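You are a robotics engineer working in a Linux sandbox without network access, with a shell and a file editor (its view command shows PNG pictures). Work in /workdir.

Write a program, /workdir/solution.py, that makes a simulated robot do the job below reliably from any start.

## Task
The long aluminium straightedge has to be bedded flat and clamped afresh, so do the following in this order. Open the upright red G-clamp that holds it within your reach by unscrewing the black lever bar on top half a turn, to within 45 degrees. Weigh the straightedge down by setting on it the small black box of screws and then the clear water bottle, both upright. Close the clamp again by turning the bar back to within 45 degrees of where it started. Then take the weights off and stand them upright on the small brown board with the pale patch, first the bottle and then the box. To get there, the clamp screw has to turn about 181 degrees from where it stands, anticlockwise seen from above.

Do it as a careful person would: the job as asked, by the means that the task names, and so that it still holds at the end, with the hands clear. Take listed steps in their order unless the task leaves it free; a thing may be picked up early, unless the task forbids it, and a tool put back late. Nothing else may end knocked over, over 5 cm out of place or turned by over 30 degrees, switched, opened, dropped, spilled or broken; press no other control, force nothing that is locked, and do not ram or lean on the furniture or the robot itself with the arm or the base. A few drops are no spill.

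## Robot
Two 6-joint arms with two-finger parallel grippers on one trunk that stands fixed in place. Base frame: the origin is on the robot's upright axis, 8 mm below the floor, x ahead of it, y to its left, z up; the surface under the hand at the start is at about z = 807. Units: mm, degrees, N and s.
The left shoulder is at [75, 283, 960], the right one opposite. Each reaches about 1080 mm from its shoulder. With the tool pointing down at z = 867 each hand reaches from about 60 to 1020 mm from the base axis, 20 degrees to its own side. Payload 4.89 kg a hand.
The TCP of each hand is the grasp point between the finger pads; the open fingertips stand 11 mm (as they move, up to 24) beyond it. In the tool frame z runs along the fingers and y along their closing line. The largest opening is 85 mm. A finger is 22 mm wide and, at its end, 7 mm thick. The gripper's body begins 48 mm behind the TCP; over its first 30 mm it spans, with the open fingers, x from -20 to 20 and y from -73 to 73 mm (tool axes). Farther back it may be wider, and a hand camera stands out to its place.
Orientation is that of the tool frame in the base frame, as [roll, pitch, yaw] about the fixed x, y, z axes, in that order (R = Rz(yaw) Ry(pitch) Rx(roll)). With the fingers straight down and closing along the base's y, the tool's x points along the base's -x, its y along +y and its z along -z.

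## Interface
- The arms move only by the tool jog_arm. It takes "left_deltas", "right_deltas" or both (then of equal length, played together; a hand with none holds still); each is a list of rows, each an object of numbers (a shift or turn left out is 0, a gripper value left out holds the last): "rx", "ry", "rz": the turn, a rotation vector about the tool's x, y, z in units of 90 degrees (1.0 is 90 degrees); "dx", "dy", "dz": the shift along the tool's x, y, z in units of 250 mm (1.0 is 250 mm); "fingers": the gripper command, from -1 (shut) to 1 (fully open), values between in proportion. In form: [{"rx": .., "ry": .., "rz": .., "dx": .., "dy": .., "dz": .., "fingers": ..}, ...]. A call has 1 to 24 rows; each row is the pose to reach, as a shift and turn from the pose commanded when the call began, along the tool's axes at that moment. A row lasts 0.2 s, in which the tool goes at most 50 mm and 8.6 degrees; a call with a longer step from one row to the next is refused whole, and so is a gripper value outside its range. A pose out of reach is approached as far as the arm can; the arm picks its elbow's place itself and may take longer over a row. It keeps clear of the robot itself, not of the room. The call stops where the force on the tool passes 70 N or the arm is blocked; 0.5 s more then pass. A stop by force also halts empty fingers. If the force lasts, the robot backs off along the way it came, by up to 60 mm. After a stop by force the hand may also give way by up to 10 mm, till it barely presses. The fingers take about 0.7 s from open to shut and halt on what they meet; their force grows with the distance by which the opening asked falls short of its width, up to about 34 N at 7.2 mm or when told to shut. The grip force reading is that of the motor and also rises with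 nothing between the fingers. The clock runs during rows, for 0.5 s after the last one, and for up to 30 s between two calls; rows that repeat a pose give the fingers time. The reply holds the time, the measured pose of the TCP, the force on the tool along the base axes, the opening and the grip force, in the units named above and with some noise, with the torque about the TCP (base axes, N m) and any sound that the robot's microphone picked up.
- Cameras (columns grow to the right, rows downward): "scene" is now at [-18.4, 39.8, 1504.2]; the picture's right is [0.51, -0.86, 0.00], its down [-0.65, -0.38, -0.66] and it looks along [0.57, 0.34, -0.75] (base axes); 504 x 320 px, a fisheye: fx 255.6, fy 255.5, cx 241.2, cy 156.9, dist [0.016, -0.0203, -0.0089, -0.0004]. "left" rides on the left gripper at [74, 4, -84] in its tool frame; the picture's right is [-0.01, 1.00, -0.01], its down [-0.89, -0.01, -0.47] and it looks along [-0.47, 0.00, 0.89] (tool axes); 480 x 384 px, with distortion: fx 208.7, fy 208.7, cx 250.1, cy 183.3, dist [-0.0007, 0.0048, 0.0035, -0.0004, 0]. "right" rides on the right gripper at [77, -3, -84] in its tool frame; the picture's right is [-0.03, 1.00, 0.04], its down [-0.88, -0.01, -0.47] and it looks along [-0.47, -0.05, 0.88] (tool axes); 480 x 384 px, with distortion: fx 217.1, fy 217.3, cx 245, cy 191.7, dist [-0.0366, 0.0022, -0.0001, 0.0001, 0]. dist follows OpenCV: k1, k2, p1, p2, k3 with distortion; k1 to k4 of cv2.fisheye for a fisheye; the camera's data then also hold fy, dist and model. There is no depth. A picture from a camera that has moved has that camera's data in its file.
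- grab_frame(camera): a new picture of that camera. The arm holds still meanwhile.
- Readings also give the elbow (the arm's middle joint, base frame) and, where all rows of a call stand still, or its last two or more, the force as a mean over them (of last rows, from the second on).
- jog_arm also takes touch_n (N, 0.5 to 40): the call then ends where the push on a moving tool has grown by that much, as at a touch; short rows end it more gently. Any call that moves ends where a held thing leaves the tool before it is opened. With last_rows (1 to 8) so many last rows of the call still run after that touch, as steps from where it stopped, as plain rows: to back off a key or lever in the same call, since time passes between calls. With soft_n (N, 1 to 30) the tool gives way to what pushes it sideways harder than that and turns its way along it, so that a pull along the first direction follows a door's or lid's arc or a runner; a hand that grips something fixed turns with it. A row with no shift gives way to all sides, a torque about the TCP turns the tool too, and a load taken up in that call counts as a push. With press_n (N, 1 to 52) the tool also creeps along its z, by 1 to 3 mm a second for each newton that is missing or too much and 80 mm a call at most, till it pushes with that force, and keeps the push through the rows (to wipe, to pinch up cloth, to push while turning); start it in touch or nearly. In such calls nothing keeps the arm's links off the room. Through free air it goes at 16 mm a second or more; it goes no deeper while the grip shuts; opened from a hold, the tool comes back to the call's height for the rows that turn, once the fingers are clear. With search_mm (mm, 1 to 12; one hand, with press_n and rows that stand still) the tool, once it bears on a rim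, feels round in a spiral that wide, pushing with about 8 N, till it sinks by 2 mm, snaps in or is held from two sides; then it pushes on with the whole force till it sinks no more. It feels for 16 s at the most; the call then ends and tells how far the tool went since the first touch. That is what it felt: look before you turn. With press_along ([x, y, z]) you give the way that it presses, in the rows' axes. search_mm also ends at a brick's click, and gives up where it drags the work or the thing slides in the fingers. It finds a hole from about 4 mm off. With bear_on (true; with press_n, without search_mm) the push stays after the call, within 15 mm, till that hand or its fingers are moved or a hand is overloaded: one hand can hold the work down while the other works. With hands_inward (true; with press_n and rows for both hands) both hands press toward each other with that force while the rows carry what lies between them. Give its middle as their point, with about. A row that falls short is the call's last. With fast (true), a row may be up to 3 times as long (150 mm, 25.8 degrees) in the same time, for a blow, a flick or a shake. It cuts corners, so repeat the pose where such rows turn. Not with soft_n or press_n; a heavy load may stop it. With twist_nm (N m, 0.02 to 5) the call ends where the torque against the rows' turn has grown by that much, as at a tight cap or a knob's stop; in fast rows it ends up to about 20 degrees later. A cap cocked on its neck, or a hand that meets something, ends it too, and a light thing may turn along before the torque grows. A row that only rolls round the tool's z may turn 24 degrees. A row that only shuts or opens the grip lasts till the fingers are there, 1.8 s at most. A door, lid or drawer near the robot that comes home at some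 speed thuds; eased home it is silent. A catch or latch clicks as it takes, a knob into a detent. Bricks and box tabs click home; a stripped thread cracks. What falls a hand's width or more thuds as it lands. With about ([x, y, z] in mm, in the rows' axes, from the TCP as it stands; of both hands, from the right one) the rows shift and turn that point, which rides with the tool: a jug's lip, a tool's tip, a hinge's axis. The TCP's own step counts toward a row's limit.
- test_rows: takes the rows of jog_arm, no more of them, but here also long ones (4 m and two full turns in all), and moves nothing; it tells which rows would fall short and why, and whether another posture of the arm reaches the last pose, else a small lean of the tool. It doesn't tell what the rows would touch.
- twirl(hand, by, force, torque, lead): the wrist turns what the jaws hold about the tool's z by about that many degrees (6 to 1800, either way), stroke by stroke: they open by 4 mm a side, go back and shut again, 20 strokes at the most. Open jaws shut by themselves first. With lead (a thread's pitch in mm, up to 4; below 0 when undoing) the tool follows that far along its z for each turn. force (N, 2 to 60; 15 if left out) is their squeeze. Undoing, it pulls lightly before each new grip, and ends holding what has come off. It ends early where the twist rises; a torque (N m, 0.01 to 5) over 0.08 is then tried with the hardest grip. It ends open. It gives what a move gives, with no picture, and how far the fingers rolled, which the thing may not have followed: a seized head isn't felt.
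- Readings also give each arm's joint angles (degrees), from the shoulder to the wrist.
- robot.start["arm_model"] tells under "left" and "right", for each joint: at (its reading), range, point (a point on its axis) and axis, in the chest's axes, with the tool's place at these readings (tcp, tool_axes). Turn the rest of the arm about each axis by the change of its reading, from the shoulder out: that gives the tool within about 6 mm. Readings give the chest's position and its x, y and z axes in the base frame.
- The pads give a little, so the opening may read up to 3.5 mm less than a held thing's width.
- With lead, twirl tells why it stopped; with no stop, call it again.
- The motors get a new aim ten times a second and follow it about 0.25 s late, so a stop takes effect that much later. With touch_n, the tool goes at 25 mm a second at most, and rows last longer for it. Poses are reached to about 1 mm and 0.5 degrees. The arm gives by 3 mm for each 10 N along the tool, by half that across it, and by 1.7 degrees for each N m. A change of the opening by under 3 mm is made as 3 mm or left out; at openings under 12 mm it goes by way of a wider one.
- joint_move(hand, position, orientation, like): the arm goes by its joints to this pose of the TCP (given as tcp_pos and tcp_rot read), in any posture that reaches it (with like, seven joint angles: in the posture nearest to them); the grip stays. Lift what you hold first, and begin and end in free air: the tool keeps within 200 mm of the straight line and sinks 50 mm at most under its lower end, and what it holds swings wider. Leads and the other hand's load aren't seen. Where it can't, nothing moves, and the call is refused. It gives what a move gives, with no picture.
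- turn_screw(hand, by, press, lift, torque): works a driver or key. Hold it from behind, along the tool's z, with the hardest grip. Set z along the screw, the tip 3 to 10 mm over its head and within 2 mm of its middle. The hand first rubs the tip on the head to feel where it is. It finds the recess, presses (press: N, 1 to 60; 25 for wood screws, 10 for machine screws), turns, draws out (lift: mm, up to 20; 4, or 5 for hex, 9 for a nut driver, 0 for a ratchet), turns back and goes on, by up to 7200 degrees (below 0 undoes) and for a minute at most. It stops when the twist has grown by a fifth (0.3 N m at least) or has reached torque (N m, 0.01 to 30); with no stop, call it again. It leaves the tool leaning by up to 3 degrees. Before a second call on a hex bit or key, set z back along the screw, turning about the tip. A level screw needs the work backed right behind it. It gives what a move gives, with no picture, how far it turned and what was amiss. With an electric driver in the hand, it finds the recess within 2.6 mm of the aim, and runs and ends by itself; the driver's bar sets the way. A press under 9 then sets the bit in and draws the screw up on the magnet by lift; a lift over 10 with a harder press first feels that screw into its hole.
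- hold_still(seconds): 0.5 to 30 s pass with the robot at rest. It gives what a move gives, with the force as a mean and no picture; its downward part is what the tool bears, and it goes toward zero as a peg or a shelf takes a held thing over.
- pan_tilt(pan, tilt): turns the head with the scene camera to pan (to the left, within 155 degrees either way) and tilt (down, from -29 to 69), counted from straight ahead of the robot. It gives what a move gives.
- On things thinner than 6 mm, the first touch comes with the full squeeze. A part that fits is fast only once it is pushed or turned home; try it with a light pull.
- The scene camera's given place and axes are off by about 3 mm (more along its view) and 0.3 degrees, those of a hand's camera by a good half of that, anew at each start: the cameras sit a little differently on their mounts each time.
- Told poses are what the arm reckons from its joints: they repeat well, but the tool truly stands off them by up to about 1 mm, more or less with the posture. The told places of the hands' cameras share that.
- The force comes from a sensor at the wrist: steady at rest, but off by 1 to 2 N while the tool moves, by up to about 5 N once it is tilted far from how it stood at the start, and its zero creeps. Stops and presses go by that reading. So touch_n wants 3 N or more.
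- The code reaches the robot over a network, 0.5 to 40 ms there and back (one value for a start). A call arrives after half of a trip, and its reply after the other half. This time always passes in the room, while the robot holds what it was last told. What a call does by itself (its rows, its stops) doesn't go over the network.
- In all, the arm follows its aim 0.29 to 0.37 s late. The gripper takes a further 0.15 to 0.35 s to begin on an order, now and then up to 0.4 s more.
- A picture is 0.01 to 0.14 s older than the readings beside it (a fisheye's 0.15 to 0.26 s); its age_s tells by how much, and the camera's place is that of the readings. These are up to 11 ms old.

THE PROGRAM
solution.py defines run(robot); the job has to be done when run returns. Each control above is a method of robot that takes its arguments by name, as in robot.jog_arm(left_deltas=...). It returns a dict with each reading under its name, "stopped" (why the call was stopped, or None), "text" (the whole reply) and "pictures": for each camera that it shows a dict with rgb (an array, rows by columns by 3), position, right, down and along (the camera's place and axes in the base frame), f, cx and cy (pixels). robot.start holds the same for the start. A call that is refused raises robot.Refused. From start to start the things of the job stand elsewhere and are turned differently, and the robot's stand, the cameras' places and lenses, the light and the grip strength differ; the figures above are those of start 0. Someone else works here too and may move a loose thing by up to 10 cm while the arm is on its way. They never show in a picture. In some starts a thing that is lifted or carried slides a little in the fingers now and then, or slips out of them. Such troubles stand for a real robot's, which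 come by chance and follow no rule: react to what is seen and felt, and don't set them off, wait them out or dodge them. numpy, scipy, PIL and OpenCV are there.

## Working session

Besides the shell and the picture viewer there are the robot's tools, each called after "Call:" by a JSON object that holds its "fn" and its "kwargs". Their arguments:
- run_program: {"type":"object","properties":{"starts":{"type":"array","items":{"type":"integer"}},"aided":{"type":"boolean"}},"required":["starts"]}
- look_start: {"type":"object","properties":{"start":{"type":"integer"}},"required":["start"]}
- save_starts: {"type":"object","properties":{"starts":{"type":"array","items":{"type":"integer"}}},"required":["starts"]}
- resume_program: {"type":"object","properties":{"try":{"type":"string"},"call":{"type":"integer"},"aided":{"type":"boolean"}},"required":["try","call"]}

Start 0 reads:
clock: 0.0
left_tcp_pos: [453.6, 329.2, 1267.0]
left_tcp_rot: [-180.0, 0.0, -180.0]
left_ft_force: [0.0, 0.0, 0.0]
left_ft_torque: [0.0, 0.0, 0.0]
left_width: 85.2
left_grip_force: 0.0
left_joint angles: [-6.4, -11.9, 0.0, 82.0, 70.1, 90.0, -6.4]
left_elbow: [-25.9, 402.8, 1376.0]
right_tcp_pos: [451.9, -140.8, 1200.1]
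right_tcp_rot: [180.0, 0.0, -179.9]
right_ft_force: [0.0, 0.0, 0.0]
right_ft_torque: [0.0, 0.0, 0.0]
right_width: 85.2
right_grip_force: 0.0
right_joint angles: [19.3, -3.4, 0.0, 84.9, 81.5, 90.0, 19.2]
right_elbow: [34.0, -422.1, 1384.2]
chest position: [-0.1, 0.1, 960.0]
chest axes: [[1.0, -0.0004, 0.0], [0.0004, 1.0, 0.0], [0.0, 0.0, 1.0]]
head pan, tilt: [30.4, 48.5]
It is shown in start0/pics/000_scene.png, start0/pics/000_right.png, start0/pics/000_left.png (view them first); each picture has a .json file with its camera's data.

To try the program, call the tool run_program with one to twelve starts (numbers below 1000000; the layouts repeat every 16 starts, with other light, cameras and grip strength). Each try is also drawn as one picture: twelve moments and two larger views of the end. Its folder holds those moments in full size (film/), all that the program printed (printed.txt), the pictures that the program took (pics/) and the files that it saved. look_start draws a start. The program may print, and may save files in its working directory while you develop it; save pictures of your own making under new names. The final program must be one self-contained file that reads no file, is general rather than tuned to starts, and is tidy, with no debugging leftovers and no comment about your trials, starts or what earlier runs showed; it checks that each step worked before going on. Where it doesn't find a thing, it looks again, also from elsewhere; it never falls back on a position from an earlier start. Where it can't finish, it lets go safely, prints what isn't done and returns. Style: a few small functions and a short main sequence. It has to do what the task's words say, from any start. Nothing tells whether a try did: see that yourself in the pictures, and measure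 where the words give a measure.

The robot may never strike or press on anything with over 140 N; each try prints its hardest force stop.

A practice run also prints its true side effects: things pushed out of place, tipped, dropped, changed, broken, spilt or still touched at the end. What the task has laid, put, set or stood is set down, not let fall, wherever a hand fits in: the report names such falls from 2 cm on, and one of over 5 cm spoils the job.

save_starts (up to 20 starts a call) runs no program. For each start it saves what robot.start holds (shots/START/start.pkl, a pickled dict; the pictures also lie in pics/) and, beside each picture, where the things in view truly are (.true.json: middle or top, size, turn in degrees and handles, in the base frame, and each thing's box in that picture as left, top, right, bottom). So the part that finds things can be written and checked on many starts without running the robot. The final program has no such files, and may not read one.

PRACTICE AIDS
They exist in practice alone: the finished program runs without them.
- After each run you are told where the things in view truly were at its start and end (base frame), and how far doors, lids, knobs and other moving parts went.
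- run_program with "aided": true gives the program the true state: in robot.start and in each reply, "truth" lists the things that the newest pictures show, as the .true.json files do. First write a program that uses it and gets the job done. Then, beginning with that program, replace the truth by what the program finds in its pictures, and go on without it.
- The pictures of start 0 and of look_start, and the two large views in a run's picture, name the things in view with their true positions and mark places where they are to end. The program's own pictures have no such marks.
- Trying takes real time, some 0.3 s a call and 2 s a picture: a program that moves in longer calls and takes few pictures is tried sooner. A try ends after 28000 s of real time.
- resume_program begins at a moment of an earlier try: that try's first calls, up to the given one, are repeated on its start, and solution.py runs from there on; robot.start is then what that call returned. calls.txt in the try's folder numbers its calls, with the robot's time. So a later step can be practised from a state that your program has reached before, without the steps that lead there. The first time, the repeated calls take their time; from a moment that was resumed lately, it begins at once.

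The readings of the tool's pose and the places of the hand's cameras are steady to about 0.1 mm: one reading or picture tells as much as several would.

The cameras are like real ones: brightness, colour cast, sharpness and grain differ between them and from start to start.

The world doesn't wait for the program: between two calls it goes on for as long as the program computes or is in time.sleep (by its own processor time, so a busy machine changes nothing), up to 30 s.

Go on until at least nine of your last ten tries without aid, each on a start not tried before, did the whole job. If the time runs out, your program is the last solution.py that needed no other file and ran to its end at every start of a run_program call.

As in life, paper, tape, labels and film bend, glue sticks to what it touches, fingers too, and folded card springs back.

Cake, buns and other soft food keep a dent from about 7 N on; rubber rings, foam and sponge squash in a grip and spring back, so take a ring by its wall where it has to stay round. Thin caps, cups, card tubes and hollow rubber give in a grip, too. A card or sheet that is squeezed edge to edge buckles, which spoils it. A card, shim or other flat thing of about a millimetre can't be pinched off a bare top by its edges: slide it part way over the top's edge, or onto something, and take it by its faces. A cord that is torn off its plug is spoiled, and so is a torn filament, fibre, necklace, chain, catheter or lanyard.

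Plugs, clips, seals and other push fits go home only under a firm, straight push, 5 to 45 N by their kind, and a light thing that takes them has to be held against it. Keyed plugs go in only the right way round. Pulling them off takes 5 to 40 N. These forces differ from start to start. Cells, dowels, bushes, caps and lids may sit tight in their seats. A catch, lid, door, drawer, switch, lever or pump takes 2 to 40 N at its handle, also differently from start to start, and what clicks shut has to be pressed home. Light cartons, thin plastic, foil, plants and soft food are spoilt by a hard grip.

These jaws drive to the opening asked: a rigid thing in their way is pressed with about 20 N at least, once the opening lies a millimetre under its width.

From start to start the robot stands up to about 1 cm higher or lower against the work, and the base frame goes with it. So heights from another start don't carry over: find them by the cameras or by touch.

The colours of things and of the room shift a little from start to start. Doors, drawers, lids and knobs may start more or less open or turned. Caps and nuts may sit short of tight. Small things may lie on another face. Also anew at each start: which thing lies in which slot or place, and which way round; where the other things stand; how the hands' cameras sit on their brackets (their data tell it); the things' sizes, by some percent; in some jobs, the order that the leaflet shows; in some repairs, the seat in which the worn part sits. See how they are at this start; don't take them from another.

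```bash
cd /workdir && ls -laR . | head -50 && cat start0/pics/*.json; nproc; free -g
```

```text
.:
total 16
drwxr-xr-x  4 agent agent 4096 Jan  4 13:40 .
drwxr-xr-x 22 root  root  4096 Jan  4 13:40 ..
drwxr-xr-x  2 agent agent 4096 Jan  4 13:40 pics
drwxr-xr-x  3 agent agent 4096 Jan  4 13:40 start0

./pics:
total 8
drwxr-xr-x 2 agent agent 4096 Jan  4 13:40 .
drwxr-xr-x 4 agent agent 4096 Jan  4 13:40 ..

./start0:
total 12
drwxr-xr-x 3 agent agent 4096 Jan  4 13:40 .
drwxr-xr-x 4 agent agent 4096 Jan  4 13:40 ..
drwxr-xr-x 2 agent agent 4096 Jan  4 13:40 pics

./start0/pics:
total 828
drwxr-xr-x 2 agent agent   4096 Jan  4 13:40 .
drwxr-xr-x 3 agent agent   4096 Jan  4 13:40 ..
-rw-r--r-- 1 agent agent    275 Jan  1  1970 000_left.json
-rw-r--r-- 1 agent agent 288914 Jan  1  1970 000_left.png
-rw-r--r-- 1 agent agent    276 Jan  1  1970 000_right.json
-rw-r--r-- 1 agent agent 278396 Jan  1  1970 000_right.png
-rw-r--r-- 1 agent agent    271 Jan  1  1970 000_scene.json
-rw-r--r-- 1 agent agent 254410 Jan  1  1970 000_scene.png
{"position": [379.1, 331.2, 1350.9], "right": [0.0069, 0.9999, 0.0074], "down": [0.8843, -0.0095, 0.4668], "along": [0.4669, 0.0032, -0.8844], "f": 208.7, "cx": 250.1, "cy": 183.3, "fy": 208.7, "dist": [-0.0007, 0.0048, 0.0035, -0.0004, 0], "model": "radial", "age_s": 0.088}{"position": [376.1, -144.6, 1283.4], "right": [0.0237, 0.999, -0.0394], "down": [0.8796, -0.0022, 0.4756], "along": [0.475, -0.0459, -0.8788], "f": 217.1, "cx": 245.0, "cy": 191.7, "fy": 217.3, "dist": [-0.0366, 0.0022, -0.0001, 0.0001, 0], "model": "radial", "age_s": 0.076}{"position": [-18.4, 39.8, 1504.2], "right": [0.5062, -0.8624, 0.0], "down": [-0.6456, -0.3789, -0.663], "along": [0.5718, 0.3356, -0.7486], "f": 255.6, "cx": 241.2, "cy": 156.9, "fy": 255.5, "dist": [0.016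, -0.0203, -0.0089, -0.0004], "model": "fisheye", "age_s": 0.222}2
               total        used        free      shared  buff/cache   available
Mem:               3           0           3           0           0           3
Swap:              0           0           0
```

View /workdir/start0/pics/000_scene.png

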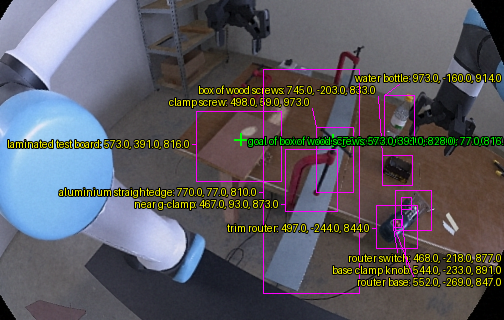

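View /workdir/start0/pics/000_right.png

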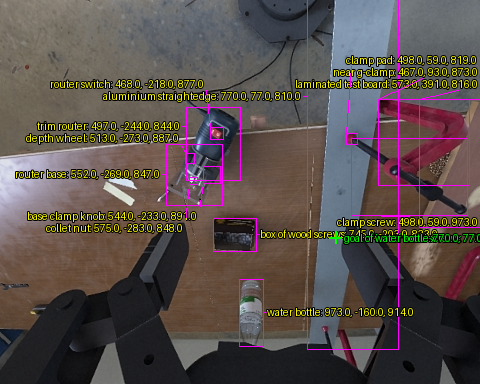

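View /workdir/start0/pics/000_left.png

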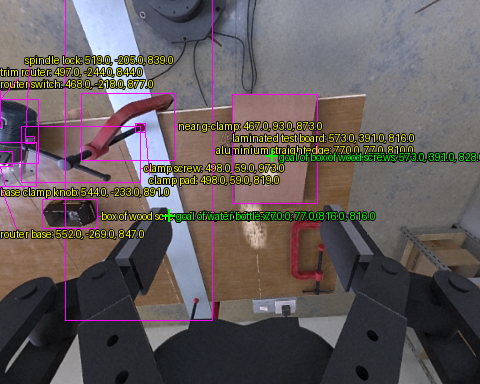

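Call:
{"fn": "save_starts", "kwargs": {"starts": [0,1,2,3,4,5,6,7,8,9,10,11,12,13,14,15]}}

```text
shots/0: start.pkl, pics/000_scene.true.json, pics/000_right.true.json, pics/000_left.true.json
shots/1: start.pkl, pics/000_scene.true.json, pics/000_right.true.json, pics/000_left.true.json
shots/2: start.pkl, pics/000_scene.true.json, pics/000_right.true.json, pics/000_left.true.json
shots/3: start.pkl, pics/000_scene.true.json, pics/000_right.true.json, pics/000_left.true.json
shots/4: start.pkl, pics/000_scene.true.json, pics/000_right.true.json, pics/000_left.true.json
shots/5: start.pkl, pics/000_scene.true.json, pics/000_right.true.json, pics/000_left.true.json
shots/6: start.pkl, pics/000_scene.true.json, pics/000_right.true.json, pics/000_left.true.json
shots/7: start.pkl, pics/000_scene.true.json, pics/000_right.true.json, pics/000_left.true.json
shots/8: start.pkl, pics/000_scene.true.json, pics/000_right.true.json, pics/000_left.true.json
shots/9: start.pkl, pics/000_scene.true.json, pics/000_right.true.json, pics/000_left.true.json
shots/10: start.pkl, pics/000_scene.true.json, pics/000_right.true.json, pics/000_left.true.json
shots/11: start.pkl, pics/000_scene.true.json, pics/000_right.true.json, pics/000_left.true.json
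shots/12: start.pkl, pics/000_scene.true.json, pics/000_right.true.json, pics/000_left.true.json
shots/13: start.pkl, pics/000_scene.true.json, pics/000_right.true.json, pics/000_left.true.json
shots/14: start.pkl, pics/000_scene.true.json, pics/000_right.true.json, pics/000_left.true.json
shots/15: start.pkl, pics/000_scene.true.json, pics/000_right.true.json, pics/000_left.true.json
```

```bash
cd /workdir && ls -R shots/0; cat shots/0/pics/000_scene.true.json; echo; python3 -c "
import pickle
s=pickle.load(open('shots/0/start.pkl','rb'))
for k,v in s.items():
    if k=='pictures':
        for c,p in v.items(): print(c,{a:(b if a!='rgb' else b.shape) for a,b in p.items()})
    else: print(k,':',v)
"; python3 -V; pip list 2>/dev/null
```

```text
shots/0:
pics
start.pkl

shots/0/pics:
000_left.json
000_left.png
000_left.true.json
000_right.json
000_right.png
000_right.true.json
000_scene.json
000_scene.png
000_scene.true.json
{"time_s": 0.0, "things": [{"name": "clamp screw", "centre": [498.0, 59.0, 973.0], "handles": [[517.0, 94.0, 1053.0]], "moves": "turns", "axis": [0.0, 0.0, 1.0], "pivot": [498.0, 59.0, 813.0], "now": 3655.5, "shut_open": [0.0, 16650.0], "box": [316, 127, 353, 192]}, {"name": "box of wood screws", "centre": [745.0, -203.0, 833.0], "size": [112.0, 72.0, 52.0], "yaw": -93.0, "tilt": 0, "foot_top_z": [807.0, 859.0], "box": [382, 155, 412, 185]}, {"name": "aluminium straightedge", "centre": [770.0, 77.0, 810.0], "size": [100.0, 1200.0, 6.0], "yaw": -86.0, "tilt": 0, "foot_top_z": [807.0, 813.0], "box": [263, 69, 359, 293]}, {"name": "water bottle", "centre": [973.0, -160.0, 914.0], "size": [64.0, 64.0, 213.0], "yaw": -41.0, "tilt": 0, "foot_top_z": [807.0, 1020.0], "box": [384, 95, 414, 140]}, {"name": "laminated test board", "centre": [573.0, 391.0, 816.0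], "size": [300.0, 200.0, 18.0], "yaw": 179.0, "tilt": 0, "foot_top_z": [807.0, 825.0], "box": [196, 111, 281, 181]}, {"name": "router switch", "centre": [468.0, -218.0, 877.0], "handles": [[468.0, -219.0, 881.0]], "moves": "turns", "axis": [-0.85, 0.52, -0.06], "pivot": [469.0, -218.0, 875.0], "now": -12.0, "shut_open": [-12.0, 12.0], "box": [393, 219, 401, 227]}, {"name": "base clamp knob", "centre": [544.0, -233.0, 891.0], "handles": [[547.0, -228.0, 891.0]], "moves": "turns", "axis": [0.52, 0.85, 0.0], "pivot": [537.0, -245.0, 891.0], "now": -0.0, "shut_open": [0.0, 180.0], "box": [401, 197, 411, 209]}, {"name": "depth wheel", "centre": [513.0, -273.0, 887.0], "handles": [[512.0, -274.0, 887.0]], "moves": "turns", "axis": [0.52, 0.85, 0.0], "pivot": [516.0, -269.0, 887.0], "now": -0.0, "shut_open": [-160.0, 91.0]}, {"name": "trim router", "centre": [497.0, -244.0, 844.0], "size": [85.0, 71.0, 140.0], "yaw": 59.0, "tilt": 93, "foot_top_z": [804.0, 884.0], "box": [376, 205, 417, 248]}, {"name": "spindle lock", "centre": [519.0, -205.0, 839.0], "handles": [[520.0, -203.0, 839.0]], "moves": "slides", "axis": [-0.85, 0.52, -0.06], "now": 0.0, "shut_open": [0.0, 12.0]}, {"name": "router base", "centre": [552.0, -269.0, 847.0], "handles": [[551.0, -268.0, 881.0]], "moves": "slides", "axis": [-0.85, 0.52, -0.06], "now": -0.0, "shut_open": [-14.0, 8.0], "box": [395, 190, 431, 230]}, {"name": "collet nut", "centre": [575.0, -283.0, 848.0], "handles": [[575.0, -283.0, 848.0]], "moves": "turns", "axis": [0.85, -0.52, 0.06], "pivot": [574.0, -282.0, 848.0], "now": 240.0, "shut_open": [0.0, 240.0]}, {"name": "near g-clamp", "centre": [467.0, 93.0, 873.0], "size": [118.0, 28.0, 274.0], "yaw": -48.0, "tilt": 0, "foot_top_z": [736.0, 1010.0], "box": [285, 149, 337, 211]}, {"name": "clamp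 pad", "centre": [498.0, 59.0, 819.0], "moves": "slides", "axis": [0.0, 0.0, 1.0], "now": 40.6, "shut_open": [0.0, 185.0]}]}
stopped : None
text : clock: 0.0
left_tcp_pos: [453.6, 329.2, 1267.0]
left_tcp_rot: [-180.0, 0.0, -180.0]
left_ft_force: [0.0, 0.0, 0.0]
left_ft_torque: [0.0, 0.0, 0.0]
left_width: 85.2
left_grip_force: 0.0
left_joint angles: [-6.4, -11.9, 0.0, 82.0, 70.1, 90.0, -6.4]
left_elbow: [-25.9, 402.8, 1376.0]
right_tcp_pos: [451.9, -140.8, 1200.1]
right_tcp_rot: [180.0, 0.0, -179.9]
right_ft_force: [0.0, 0.0, 0.0]
right_ft_torque: [0.0, 0.0, 0.0]
right_width: 85.2
right_grip_force: 0.0
right_joint angles: [19.3, -3.4, 0.0, 84.9, 81.5, 90.0, 19.2]
right_elbow: [34.0, -422.1, 1384.2]
chest position: [-0.1, 0.1, 960.0]
chest axes: [[1.0, -0.0004, 0.0], [0.0004, 1.0, 0.0], [0.0, 0.0, 1.0]]
head pan, tilt: [30.4, 48.5]
clock : 0.0
left_tcp_pos : [453.6, 329.2, 1267.0]
left_tcp_rot : [-180.0, 0.0, -180.0]
left_ft_force : [0.0, 0.0, 0.0]
left_ft_torque : [0.0, 0.0, 0.0]
left_width : 85.2
left_grip_force : 0.0
left_joint angles : [-6.4, -11.9, 0.0, 82.0, 70.1, 90.0, -6.4]
left_elbow : [-25.9, 402.8, 1376.0]
right_tcp_pos : [451.9, -140.8, 1200.1]
right_tcp_rot : [180.0, 0.0, -179.9]
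right_ft_force : [0.0, 0.0, 0.0]
right_ft_torque : [0.0, 0.0, 0.0]
right_width : 85.2
right_grip_force : 0.0
right_joint angles : [19.3, -3.4, 0.0, 84.9, 81.5, 90.0, 19.2]
right_elbow : [34.0, -422.1, 1384.2]
chest position : [-0.1, 0.1, 960.0]
chest axes : [[1.0, -0.0004, 0.0], [0.0004, 1.0, 0.0], [0.0, 0.0, 1.0]]
head pan, tilt : [30.4, 48.5]
scene {'position': array([ -18.4,   39.8, 1504.2]), 'right': array([ 0.5062, -0.8624,  0.    ]), 'down': array([-0.6456, -0.3789, -0.663 ]), 'along': array([ 0.5718,  0.3356, -0.7486]), 'f': 255.6, 'cx': 241.2, 'cy': 156.9, 'fy': 255.5, 'dist': array([ 0.016 , -0.0203, -0.0089, -0.0004]), 'model': 'fisheye', 'age_s': 0.222, 'rgb': (320, 504, 3)}
right {'position': array([ 376.1, -144.6, 1283.4]), 'right': array([ 0.0237,  0.999 , -0.0394]), 'down': array([ 0.8796, -0.0022,  0.4756]), 'along': array([ 0.475 , -0.0459, -0.8788]), 'f': 217.1, 'cx': 245.0, 'cy': 191.7, 'fy': 217.3, 'dist': array([-0.0366,  0.0022, -0.0001,  0.0001,  0.    ]), 'model': 'radial', 'age_s': 0.076, 'rgb': (384, 480, 3)}
left {'position': array([ 379.1,  331.2, 1350.9]), 'right': array([0.0069, 0.9999, 0.0074]), 'down': array([ 0.8843, -0.0095,  0.4668]), 'along': array([ 0.4669,  0.0032, -0.8844]), 'f': 208.7, 'cx': 250.1, 'cy': 183.3, 'fy': 208.7, 'dist': array([-0.0007,  0.0048,  0.0035, -0.0004,  0.    ]), 'model': 'radial', 'age_s': 0.088, 'rgb': (384, 480, 3)}
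arm_model : {'left': {'at': [-6.42, -11.91, 0.0, 82.03, 70.1, 90.0, -6.41], 'range': [[-170.0, 170.0], [-95.0, 112.0], [0.0, 0.0], [2.0, 164.0], [-66.0, 273.0], [-170.0, 170.0], [-175.0, 175.0]], 'point': [[60.0, 420.0, 0.0], [75.4, 282.9, 0.0], [75.4, 282.9, 0.0], [-26.4, 403.2, 415.9], [340.0, 444.5, 549.1], [354.2, 318.3, 549.1], [453.5, 329.4, 449.1]], 'axis': [[0.0, 0.0, -1.0], [-0.1118, 0.9937, 0.0], [0.0, 0.0, 0.0], [-0.1118, 0.9937, 0.0], [0.1118, -0.9937, 0.0], [0.9937, 0.1118, -0.0005], [0.0005, 0.0001, 1.0]], 'slides': [False, False, False, False, False, False, False], 'tcp': [453.4, 329.4, 307.0], 'tool_axes': [[-1.0, -0.0002, 0.0005], [-0.0002, 1.0, -0.0001], [-0.0005, -0.0001, -1.0]]}, 'right': {'at': [19.3, -3.42, 0.0, 84.92, 81.5, 89.99, 19.21], 'range': [[-170.0, 170.0], [-95.0, 112.0], [0.0, 0.0], [2.0, 164.0], [-66.0, 273.0], [-170.0, 170.0], [-175.0, 175.0]], 'point': [[60.0, -420.0, 0.0], [14.4, -289.8, 0.0], [14.4, -289.8, 0.0], [33.8, -421.8, 424.2], [399.7, -293.6, 482.2], [357.7, -173.7, 482.2], [452.1, -140.7, 382.1]], 'axis': [[0.0, 0.0, 1.0], [-0.3306, 0.9438, 0.0], [0.0, 0.0, 0.0], [-0.3306, 0.9438, 0.0], [0.3306, -0.9438, 0.0], [-0.9438, -0.3306, 0.0], [-0.0001, 0.0001, -1.0]], 'slides': [False, False, False, False, False, False, False], 'tcp': [452.1, -140.7, 240.1], 'tool_axes': [[-1.0, -0.0016, 0.0001], [-0.0016, 1.0, 0.0001], [-0.0001, 0.0001, -1.0]]}}
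Python 3.13.15
```

```bash
cd /workdir && mkdir -p dev && cat > dev/ov.py <<'E'
import pickle,json,numpy as np,cv2
from PIL import Image
for cam in ['scene','left','right']:
  for part in range(2):
    ims=[]
    for i in range(part*8,part*8+8):
        s=pickle.load(open(f'shots/{i}/start.pkl','rb'))
        im=s['pictures'][cam]['rgb'].copy()
        cv2.putText(im,str(i),(5,25),0,0.9,(255,255,0),2)
        ims.append(im)
    ims.append(ims[0]*0)
    Image.fromarray(np.vstack([np.hstack(ims[j*3:j*3+3]) for j in range(3)])).save(f'dev/ov_{cam}{part}.png')
for i in range(16):
    s=pickle.load(open(f'shots/{i}/start.pkl','rb'))
    T={}
    for cam in ['scene','left','right']:
        for t in json.load(open(f'shots/{i}/pics/000_{cam}.true.json'))['things']: T[t['name']]=t
    print('==',i,s['left_tcp_pos'],s['right_tcp_pos'],s['head pan, tilt'],s['chest position'],s['chest axes'][0])
    for n,t in T.items():
        if n in('router switch','base clamp knob','depth wheel','spindle lock','router base','collet nut','clamp pad'): continue
        print('  ',n[:14].ljust(14),t['centre'],t.get('size',''),t.get('yaw',''),t.get('tilt',''),t.get('foot_top_z',''),t.get('handles',''),t.get('now',''))
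E
python3 dev/ov.py; python3 -c "import cv2,scipy,numpy;print(cv2.__version__,scipy.__version__,numpy.__version__)"
```

```text
== 0 [453.6, 329.2, 1267.0] [451.9, -140.8, 1200.1] [30.4, 48.5] [-0.1, 0.1, 960.0] [1.0, -0.0004, 0.0]
   clamp screw    [498.0, 59.0, 973.0]     [[517.0, 94.0, 1053.0]] 3655.5
   box of wood sc [745.0, -203.0, 833.0] [112.0, 72.0, 52.0] -93.0 0 [807.0, 859.0]  
   aluminium stra [770.0, 77.0, 810.0] [100.0, 1200.0, 6.0] -86.0 0 [807.0, 813.0]  
   water bottle   [973.0, -160.0, 914.0] [64.0, 64.0, 213.0] -41.0 0 [807.0, 1020.0]  
   laminated test [573.0, 391.0, 816.0] [300.0, 200.0, 18.0] 179.0 0 [807.0, 825.0]  
   trim router    [497.0, -244.0, 844.0] [85.0, 71.0, 140.0] 59.0 93 [804.0, 884.0]  
   near g-clamp   [467.0, 93.0, 873.0] [118.0, 28.0, 274.0] -48.0 0 [736.0, 1010.0]  
== 1 [494.4, 394.4, 1208.0] [464.1, -98.7, 1204.4] [12.1, 36.9] [0.1, -0.0, 960.1] [1.0, 0.0, 0.0]
   clamp screw    [544.0, 100.0, 961.0]     [[563.0, 135.0, 1042.0]] 3655.5
   box of wood sc [785.0, -134.0, 822.0] [112.0, 72.0, 52.0] -93.0 0 [796.0, 848.0]  
   aluminium stra [816.0, 118.0, 799.0] [100.0, 1200.0, 6.0] -86.0 0 [796.0, 802.0]  
   water bottle   [1046.0, -43.0, 902.0] [64.0, 64.0, 213.0] 50.0 0 [796.0, 1009.0]  
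   laminated test [606.0, 382.0, 805.0] [300.0, 200.0, 18.0] 86.0 0 [796.0, 814.0]  
   trim router    [544.0, -204.0, 832.0] [85.0, 71.0, 140.0] 59.0 93 [793.0, 872.0]  
   near g-clamp   [513.0, 133.0, 861.0] [118.0, 28.0, 274.0] -48.0 0 [724.0, 998.0]  
== 2 [422.7, 215.4, 1266.3] [512.8, -225.5, 1182.6] [20.0, 42.3] [0.1, 0.1, 960.1] [1.0, 0.0001, 0.0]
   clamp screw    [549.0, -1.0, 968.0]     [[570.0, 33.0, 1048.0]] 3655.5
   box of wood sc [801.0, -275.0, 828.0] [112.0, 72.0, 52.0] 95.0 0 [802.0, 854.0]  
   aluminium stra [822.0, 3.0, 805.0] [100.0, 1200.0, 6.0] -89.0 0 [802.0, 808.0]  
   water bottle   [948.0, -295.0, 909.0] [64.0, 64.0, 213.0] -93.0 0 [802.0, 1015.0]  
   laminated test [674.0, 392.0, 811.0] [300.0, 200.0, 18.0] 53.0 0 [802.0, 820.0]  
   trim router    [533.0, -304.0, 839.0] [85.0, 71.0, 140.0] 56.0 93 [799.0, 879.0]  
   near g-clamp   [521.0, 34.0, 868.0] [118.0, 28.0, 274.0] -51.0 0 [731.0, 1005.0]  
== 3 [488.4, 357.5, 1216.8] [465.9, -87.1, 1204.4] [6.4, 55.3] [0.1, 0.1, 960.0] [1.0, 0.0, 0.0]
   clamp screw    [523.0, 113.0, 963.0]     [[542.0, 148.0, 1044.0]] 3655.5
   box of wood sc [797.0, -143.0, 824.0] [112.0, 72.0, 52.0] -84.0 0 [798.0, 850.0]  
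   aluminium stra [795.0, 134.0, 801.0] [100.0, 1200.0, 6.0] -85.0 0 [798.0, 804.0]  
   water bottle   [919.0, 21.0, 904.0] [64.0, 64.0, 213.0] -98.0 0 [798.0, 1011.0]  
   laminated test [624.0, 411.0, 807.0] [300.0, 200.0, 18.0] 99.0 0 [798.0, 816.0]  
   trim router    [526.0, -190.0, 835.0] [85.0, 71.0, 140.0] 59.0 93 [795.0, 875.0]  
   near g-clamp   [492.0, 146.0, 863.0] [118.0, 28.0, 274.0] -47.0 0 [726.0, 1000.0]  
== 4 [510.4, 232.0, 1214.1] [454.3, -136.4, 1218.6] [1.3, 62.0] [0.1, 0.1, 960.0] [1.0, -0.0001, 0.0]
   clamp screw    [523.0, 35.0, 968.0]     [[547.0, 66.0, 1048.0]] 3655.5
   box of wood sc [716.0, -146.0, 828.0] [112.0, 72.0, 52.0] 95.0 0 [802.0, 854.0]  
   aluminium stra [794.0, 7.0, 805.0] [100.0, 1200.0, 6.0] -95.0 0 [802.0, 808.0]  
   water bottle   [860.0, -178.0, 909.0] [64.0, 64.0, 213.0] 0.0 0 [802.0, 1015.0]  
   laminated test [759.0, 360.0, 811.0] [300.0, 200.0, 18.0] 88.0 0 [802.0, 820.0]  
   near g-clamp   [498.0, 73.0, 867.0] [118.0, 28.0, 274.0] -57.0 0 [730.0, 1004.0]  
   trim router    [472.0, -264.0, 839.0] [85.0, 71.0, 140.0] 49.0 93 [799.0, 879.0]  
== 5 [495.5, 262.6, 1229.3] [373.6, -104.0, 1238.0] [14.3, 53.2] [0.1, -0.0, 959.8] [1.0, 0.0003, 0.0]
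   clamp screw    [530.0, 38.0, 972.0]     [[551.0, 72.0, 1052.0]] 3655.5
   box of wood sc [679.0, -229.0, 833.0] [112.0, 72.0, 52.0] 5.0 0 [807.0, 859.0]  
   aluminium stra [803.0, 40.0, 809.0] [100.0, 1200.0, 6.0] -89.0 0 [806.0, 812.0]  
   water bottle   [851.0, -137.0, 913.0] [64.0, 64.0, 213.0] 119.0 0 [807.0, 1020.0]  
   laminated test [604.0, 311.0, 816.0] [300.0, 200.0, 18.0] -82.0 0 [807.0, 825.0]  
   near g-clamp   [502.0, 73.0, 872.0] [118.0, 28.0, 274.0] -51.0 0 [735.0, 1009.0]  
   trim router    [513.0, -265.0, 843.0] [85.0, 71.0, 140.0] 56.0 93 [803.0, 883.0]  
== 6 [433.2, 193.0, 1261.2] [422.9, -214.9, 1257.1] [18.1, 52.5] [0.0, 0.0, 960.1] [1.0, -0.0001, 0.0]
   clamp screw    [532.0, -4.0, 975.0]     [[553.0, 30.0, 1056.0]] 3655.5
   box of wood sc [743.0, -259.0, 836.0] [112.0, 72.0, 52.0] 104.0 0 [810.0, 862.0]  
   aluminium stra [804.0, -3.0, 813.0] [100.0, 1200.0, 6.0] -89.0 0 [810.0, 816.0]  
   water bottle   [909.0, -240.0, 916.0] [64.0, 64.0, 213.0] 34.0 0 [810.0, 1023.0]  
   laminated test [931.0, 202.0, 819.0] [300.0, 200.0, 18.0] -11.0 0 [810.0, 828.0]  
   near g-clamp   [504.0, 32.0, 875.0] [118.0, 28.0, 274.0] -51.0 0 [738.0, 1012.0]  
   trim router    [512.0, -306.0, 847.0] [85.0, 71.0, 140.0] 55.0 93 [807.0, 887.0]  
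== 7 [560.6, 413.1, 1175.1] [466.1, -86.7, 1175.3] [33.2, 52.9] [-0.1, 0.0, 960.0] [1.0, -0.0003, 0.0]
   clamp screw    [546.0, 73.0, 962.0]     [[564.0, 109.0, 1042.0]] 3655.5
   box of wood sc [716.0, -125.0, 823.0] [112.0, 72.0, 52.0] 101.0 0 [797.0, 849.0]  
   aluminium stra [817.0, 101.0, 799.0] [100.0, 1200.0, 6.0] -84.0 0 [796.0, 802.0]  
   water bottle   [884.0, -46.0, 903.0] [64.0, 64.0, 213.0] -8.0 0 [797.0, 1010.0]  
   laminated test [908.0, 347.0, 806.0] [300.0, 200.0, 18.0] -162.0 0 [797.0, 815.0]  
   near g-clamp   [515.0, 105.0, 862.0] [118.0, 28.0, 274.0] -46.0 0 [725.0, 999.0]  
   trim router    [557.0, -230.0, 833.0] [85.0, 71.0, 140.0] 61.0 93 [793.0, 873.0]  
== 8 [532.1, 346.1, 1187.8] [461.3, -111.5, 1195.9] [14.9, 54.2] [-0.1, 0.1, 960.2] [1.0, -0.0004, 0.0]
   clamp screw    [556.0, 79.0, 956.0]     [[576.0, 114.0, 1036.0]] 3655.5
   box of wood sc [755.0, -21.0, 816.0] [112.0, 72.0, 52.0] 10.0 0 [790.0, 842.0]  
   aluminium stra [828.0, 88.0, 793.0] [100.0, 1200.0, 6.0] -88.0 0 [790.0, 796.0]  
   water bottle   [916.0, -135.0, 897.0] [64.0, 64.0, 213.0] -9.0 0 [790.0, 1003.0]  
   laminated test [659.0, 362.0, 799.0] [300.0, 200.0, 18.0] 168.0 0 [790.0, 808.0]  
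   trim router    [545.0, -224.0, 827.0] [85.0, 71.0, 140.0] 57.0 93 [787.0, 867.0]  
   near g-clamp   [527.0, 114.0, 855.0] [118.0, 28.0, 274.0] -50.0 0 [718.0, 992.0]  
== 9 [430.3, 199.3, 1261.4] [443.6, -167.7, 1211.6] [26.9, 63.7] [-0.1, 0.1, 960.1] [1.0, 0.0001, 0.0]
   clamp screw    [519.0, 42.0, 960.0]     [[542.0, 75.0, 1040.0]] 3655.5
   box of wood sc [756.0, -112.0, 821.0] [112.0, 72.0, 52.0] -100.0 0 [795.0, 847.0]  
   aluminium stra [791.0, 29.0, 797.0] [100.0, 1200.0, 6.0] -92.0 0 [794.0, 800.0]  
   water bottle   [899.0, -210.0, 901.0] [64.0, 64.0, 213.0] -26.0 0 [795.0, 1008.0]  
   laminated test [666.0, 389.0, 804.0] [300.0, 200.0, 18.0] 37.0 0 [795.0, 813.0]  
   trim router    [484.0, -259.0, 831.0] [85.0, 71.0, 140.0] 52.0 93 [791.0, 871.0]  
   near g-clamp   [492.0, 79.0, 860.0] [118.0, 28.0, 274.0] -54.0 0 [723.0, 997.0]  
== 10 [473.4, 299.2, 1249.9] [444.6, -166.8, 1235.3] [0.2, 43.9] [0.0, 0.0, 960.1] [1.0, 0.0, 0.0]
   clamp screw    [553.0, 68.0, 968.0]     [[574.0, 103.0, 1049.0]] 3655.5
   box of wood sc [660.0, -73.0, 829.0] [112.0, 72.0, 52.0] -24.0 0 [803.0, 855.0]  
   aluminium stra [826.0, 77.0, 806.0] [100.0, 1200.0, 6.0] -88.0 0 [803.0, 809.0]  
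   water bottle   [898.0, -145.0, 909.0] [64.0, 64.0, 213.0] 76.0 0 [803.0, 1016.0]  
   laminated test [705.0, 287.0, 812.0] [300.0, 200.0, 18.0] 90.0 0 [803.0, 821.0]  
   trim router    [543.0, -235.0, 839.0] [85.0, 71.0, 140.0] 57.0 93 [800.0, 879.0]  
   near g-clamp   [524.0, 102.0, 868.0] [118.0, 28.0, 274.0] -50.0 0 [731.0, 1005.0]  
== 11 [500.4, 370.9, 1185.2] [467.1, -82.9, 1198.8] [25.1, 65.7] [0.1, -0.1, 960.1] [1.0, 0.0, 0.0]
   clamp screw    [533.0, 116.0, 956.0]     [[552.0, 151.0, 1036.0]] 3655.5
   box of wood sc [699.0, -88.0, 817.0] [112.0, 72.0, 52.0] -51.0 0 [791.0, 843.0]  
   aluminium stra [805.0, 135.0, 794.0] [100.0, 1200.0, 6.0] -86.0 0 [791.0, 797.0]  
   water bottle   [909.0, -168.0, 897.0] [64.0, 64.0, 213.0] -3.0 0 [791.0, 1004.0]  
   laminated test [602.0, 519.0, 800.0] [300.0, 200.0, 18.0] 80.0 0 [791.0, 809.0]  
   trim router    [534.0, -188.0, 827.0] [85.0, 71.0, 140.0] 59.0 93 [787.0, 867.0]  
   near g-clamp   [502.0, 149.0, 856.0] [118.0, 28.0, 274.0] -48.0 0 [719.0, 993.0]  
== 12 [445.3, 163.6, 1206.5] [512.9, -225.8, 1225.2] [22.6, 68.8] [0.0, 0.1, 959.8] [1.0, -0.0003, 0.0]
   clamp screw    [568.0, 23.0, 957.0]     [[590.0, 56.0, 1038.0]] 3655.5
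   box of wood sc [819.0, -139.0, 818.0] [112.0, 72.0, 52.0] 59.0 0 [792.0, 844.0]  
   aluminium stra [841.0, 16.0, 795.0] [100.0, 1200.0, 6.0] -91.0 0 [792.0, 798.0]  
   water bottle   [1037.0, -158.0, 898.0] [64.0, 64.0, 213.0] 7.0 0 [792.0, 1005.0]  
   laminated test [956.0, 236.0, 801.0] [300.0, 200.0, 18.0] 161.0 0 [792.0, 810.0]  
   near g-clamp   [541.0, 59.0, 857.0] [118.0, 28.0, 274.0] -53.0 0 [720.0, 994.0]  
   trim router    [541.0, -279.0, 828.0] [85.0, 71.0, 140.0] 54.0 93 [789.0, 868.0]  
== 13 [452.0, 144.0, 1238.4] [551.0, -230.6, 1181.7] [-11.2, 50.7] [0.2, -0.0, 960.0] [1.0, -0.0003, 0.0]
   clamp screw    [534.0, -23.0, 967.0]     [[559.0, 9.0, 1048.0]] 3655.5
   box of wood sc [710.0, -336.0, 828.0] [112.0, 72.0, 52.0] -177.0 0 [802.0, 854.0]  
   aluminium stra [805.0, -55.0, 805.0] [100.0, 1200.0, 6.0] -96.0 0 [802.0, 808.0]  
   water bottle   [919.0, -278.0, 908.0] [64.0, 64.0, 213.0] 33.0 0 [802.0, 1015.0]  
   laminated test [671.0, 285.0, 811.0] [300.0, 200.0, 18.0] -1.0 0 [802.0, 820.0]  
   trim router    [478.0, -321.0, 838.0] [85.0, 71.0, 140.0] 48.0 93 [799.0, 878.0]  
   near g-clamp   [510.0, 16.0, 867.0] [118.0, 28.0, 274.0] -58.0 0 [730.0, 1004.0]  
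   lid            [919.0, -278.0, 1012.0] [32.0, 32.0, 13.0] 33.0 0 [1005.0, 1018.0]  
   v-groove route [618.0, -467.0, 805.0] [7.0, 7.0, 48.0] -158.0 89 [800.0, 810.0]  
== 14 [485.5, 279.0, 1176.0] [434.2, -190.7, 1270.7] [-1.0, 43.1] [0.1, 0.1, 960.1] [1.0, 0.0002, 0.0]
   clamp screw    [545.0, 12.0, 960.0]     [[565.0, 46.0, 1040.0]] 3655.5
   box of wood sc [797.0, -180.0, 821.0] [112.0, 72.0, 52.0] -105.0 0 [795.0, 847.0]  
   aluminium stra [818.0, 19.0, 798.0] [100.0, 1200.0, 6.0] -88.0 0 [795.0, 801.0]  
   water bottle   [954.0, -160.0, 901.0] [64.0, 64.0, 213.0] -50.0 0 [795.0, 1008.0]  
   laminated test [648.0, 382.0, 804.0] [300.0, 200.0, 18.0] -177.0 0 [795.0, 813.0]  
   near g-clamp   [516.0, 46.0, 860.0] [118.0, 28.0, 274.0] -50.0 0 [723.0, 997.0]  
== 15 [468.5, 307.4, 1224.3] [369.8, -118.1, 1247.2] [16.5, 57.8] [-0.0, -0.0, 960.0] [1.0, 0.0, 0.0]
   clamp screw    [551.0, 55.0, 957.0]     [[570.0, 91.0, 1037.0]] 3655.5
   box of wood sc [694.0, -49.0, 817.0] [112.0, 72.0, 52.0] -33.0 0 [791.0, 843.0]  
   aluminium stra [823.0, 74.0, 794.0] [100.0, 1200.0, 6.0] -86.0 0 [791.0, 797.0]  
   water bottle   [954.0, -154.0, 898.0] [64.0, 64.0, 213.0] -19.0 0 [791.0, 1004.0]  
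   laminated test [716.0, 300.0, 800.0] [300.0, 200.0, 18.0] -6.0 0 [791.0, 809.0]  
   near g-clamp   [521.0, 89.0, 856.0] [118.0, 28.0, 274.0] -48.0 0 [719.0, 993.0]  
4.12.0 1.16.1 2.3.5
```

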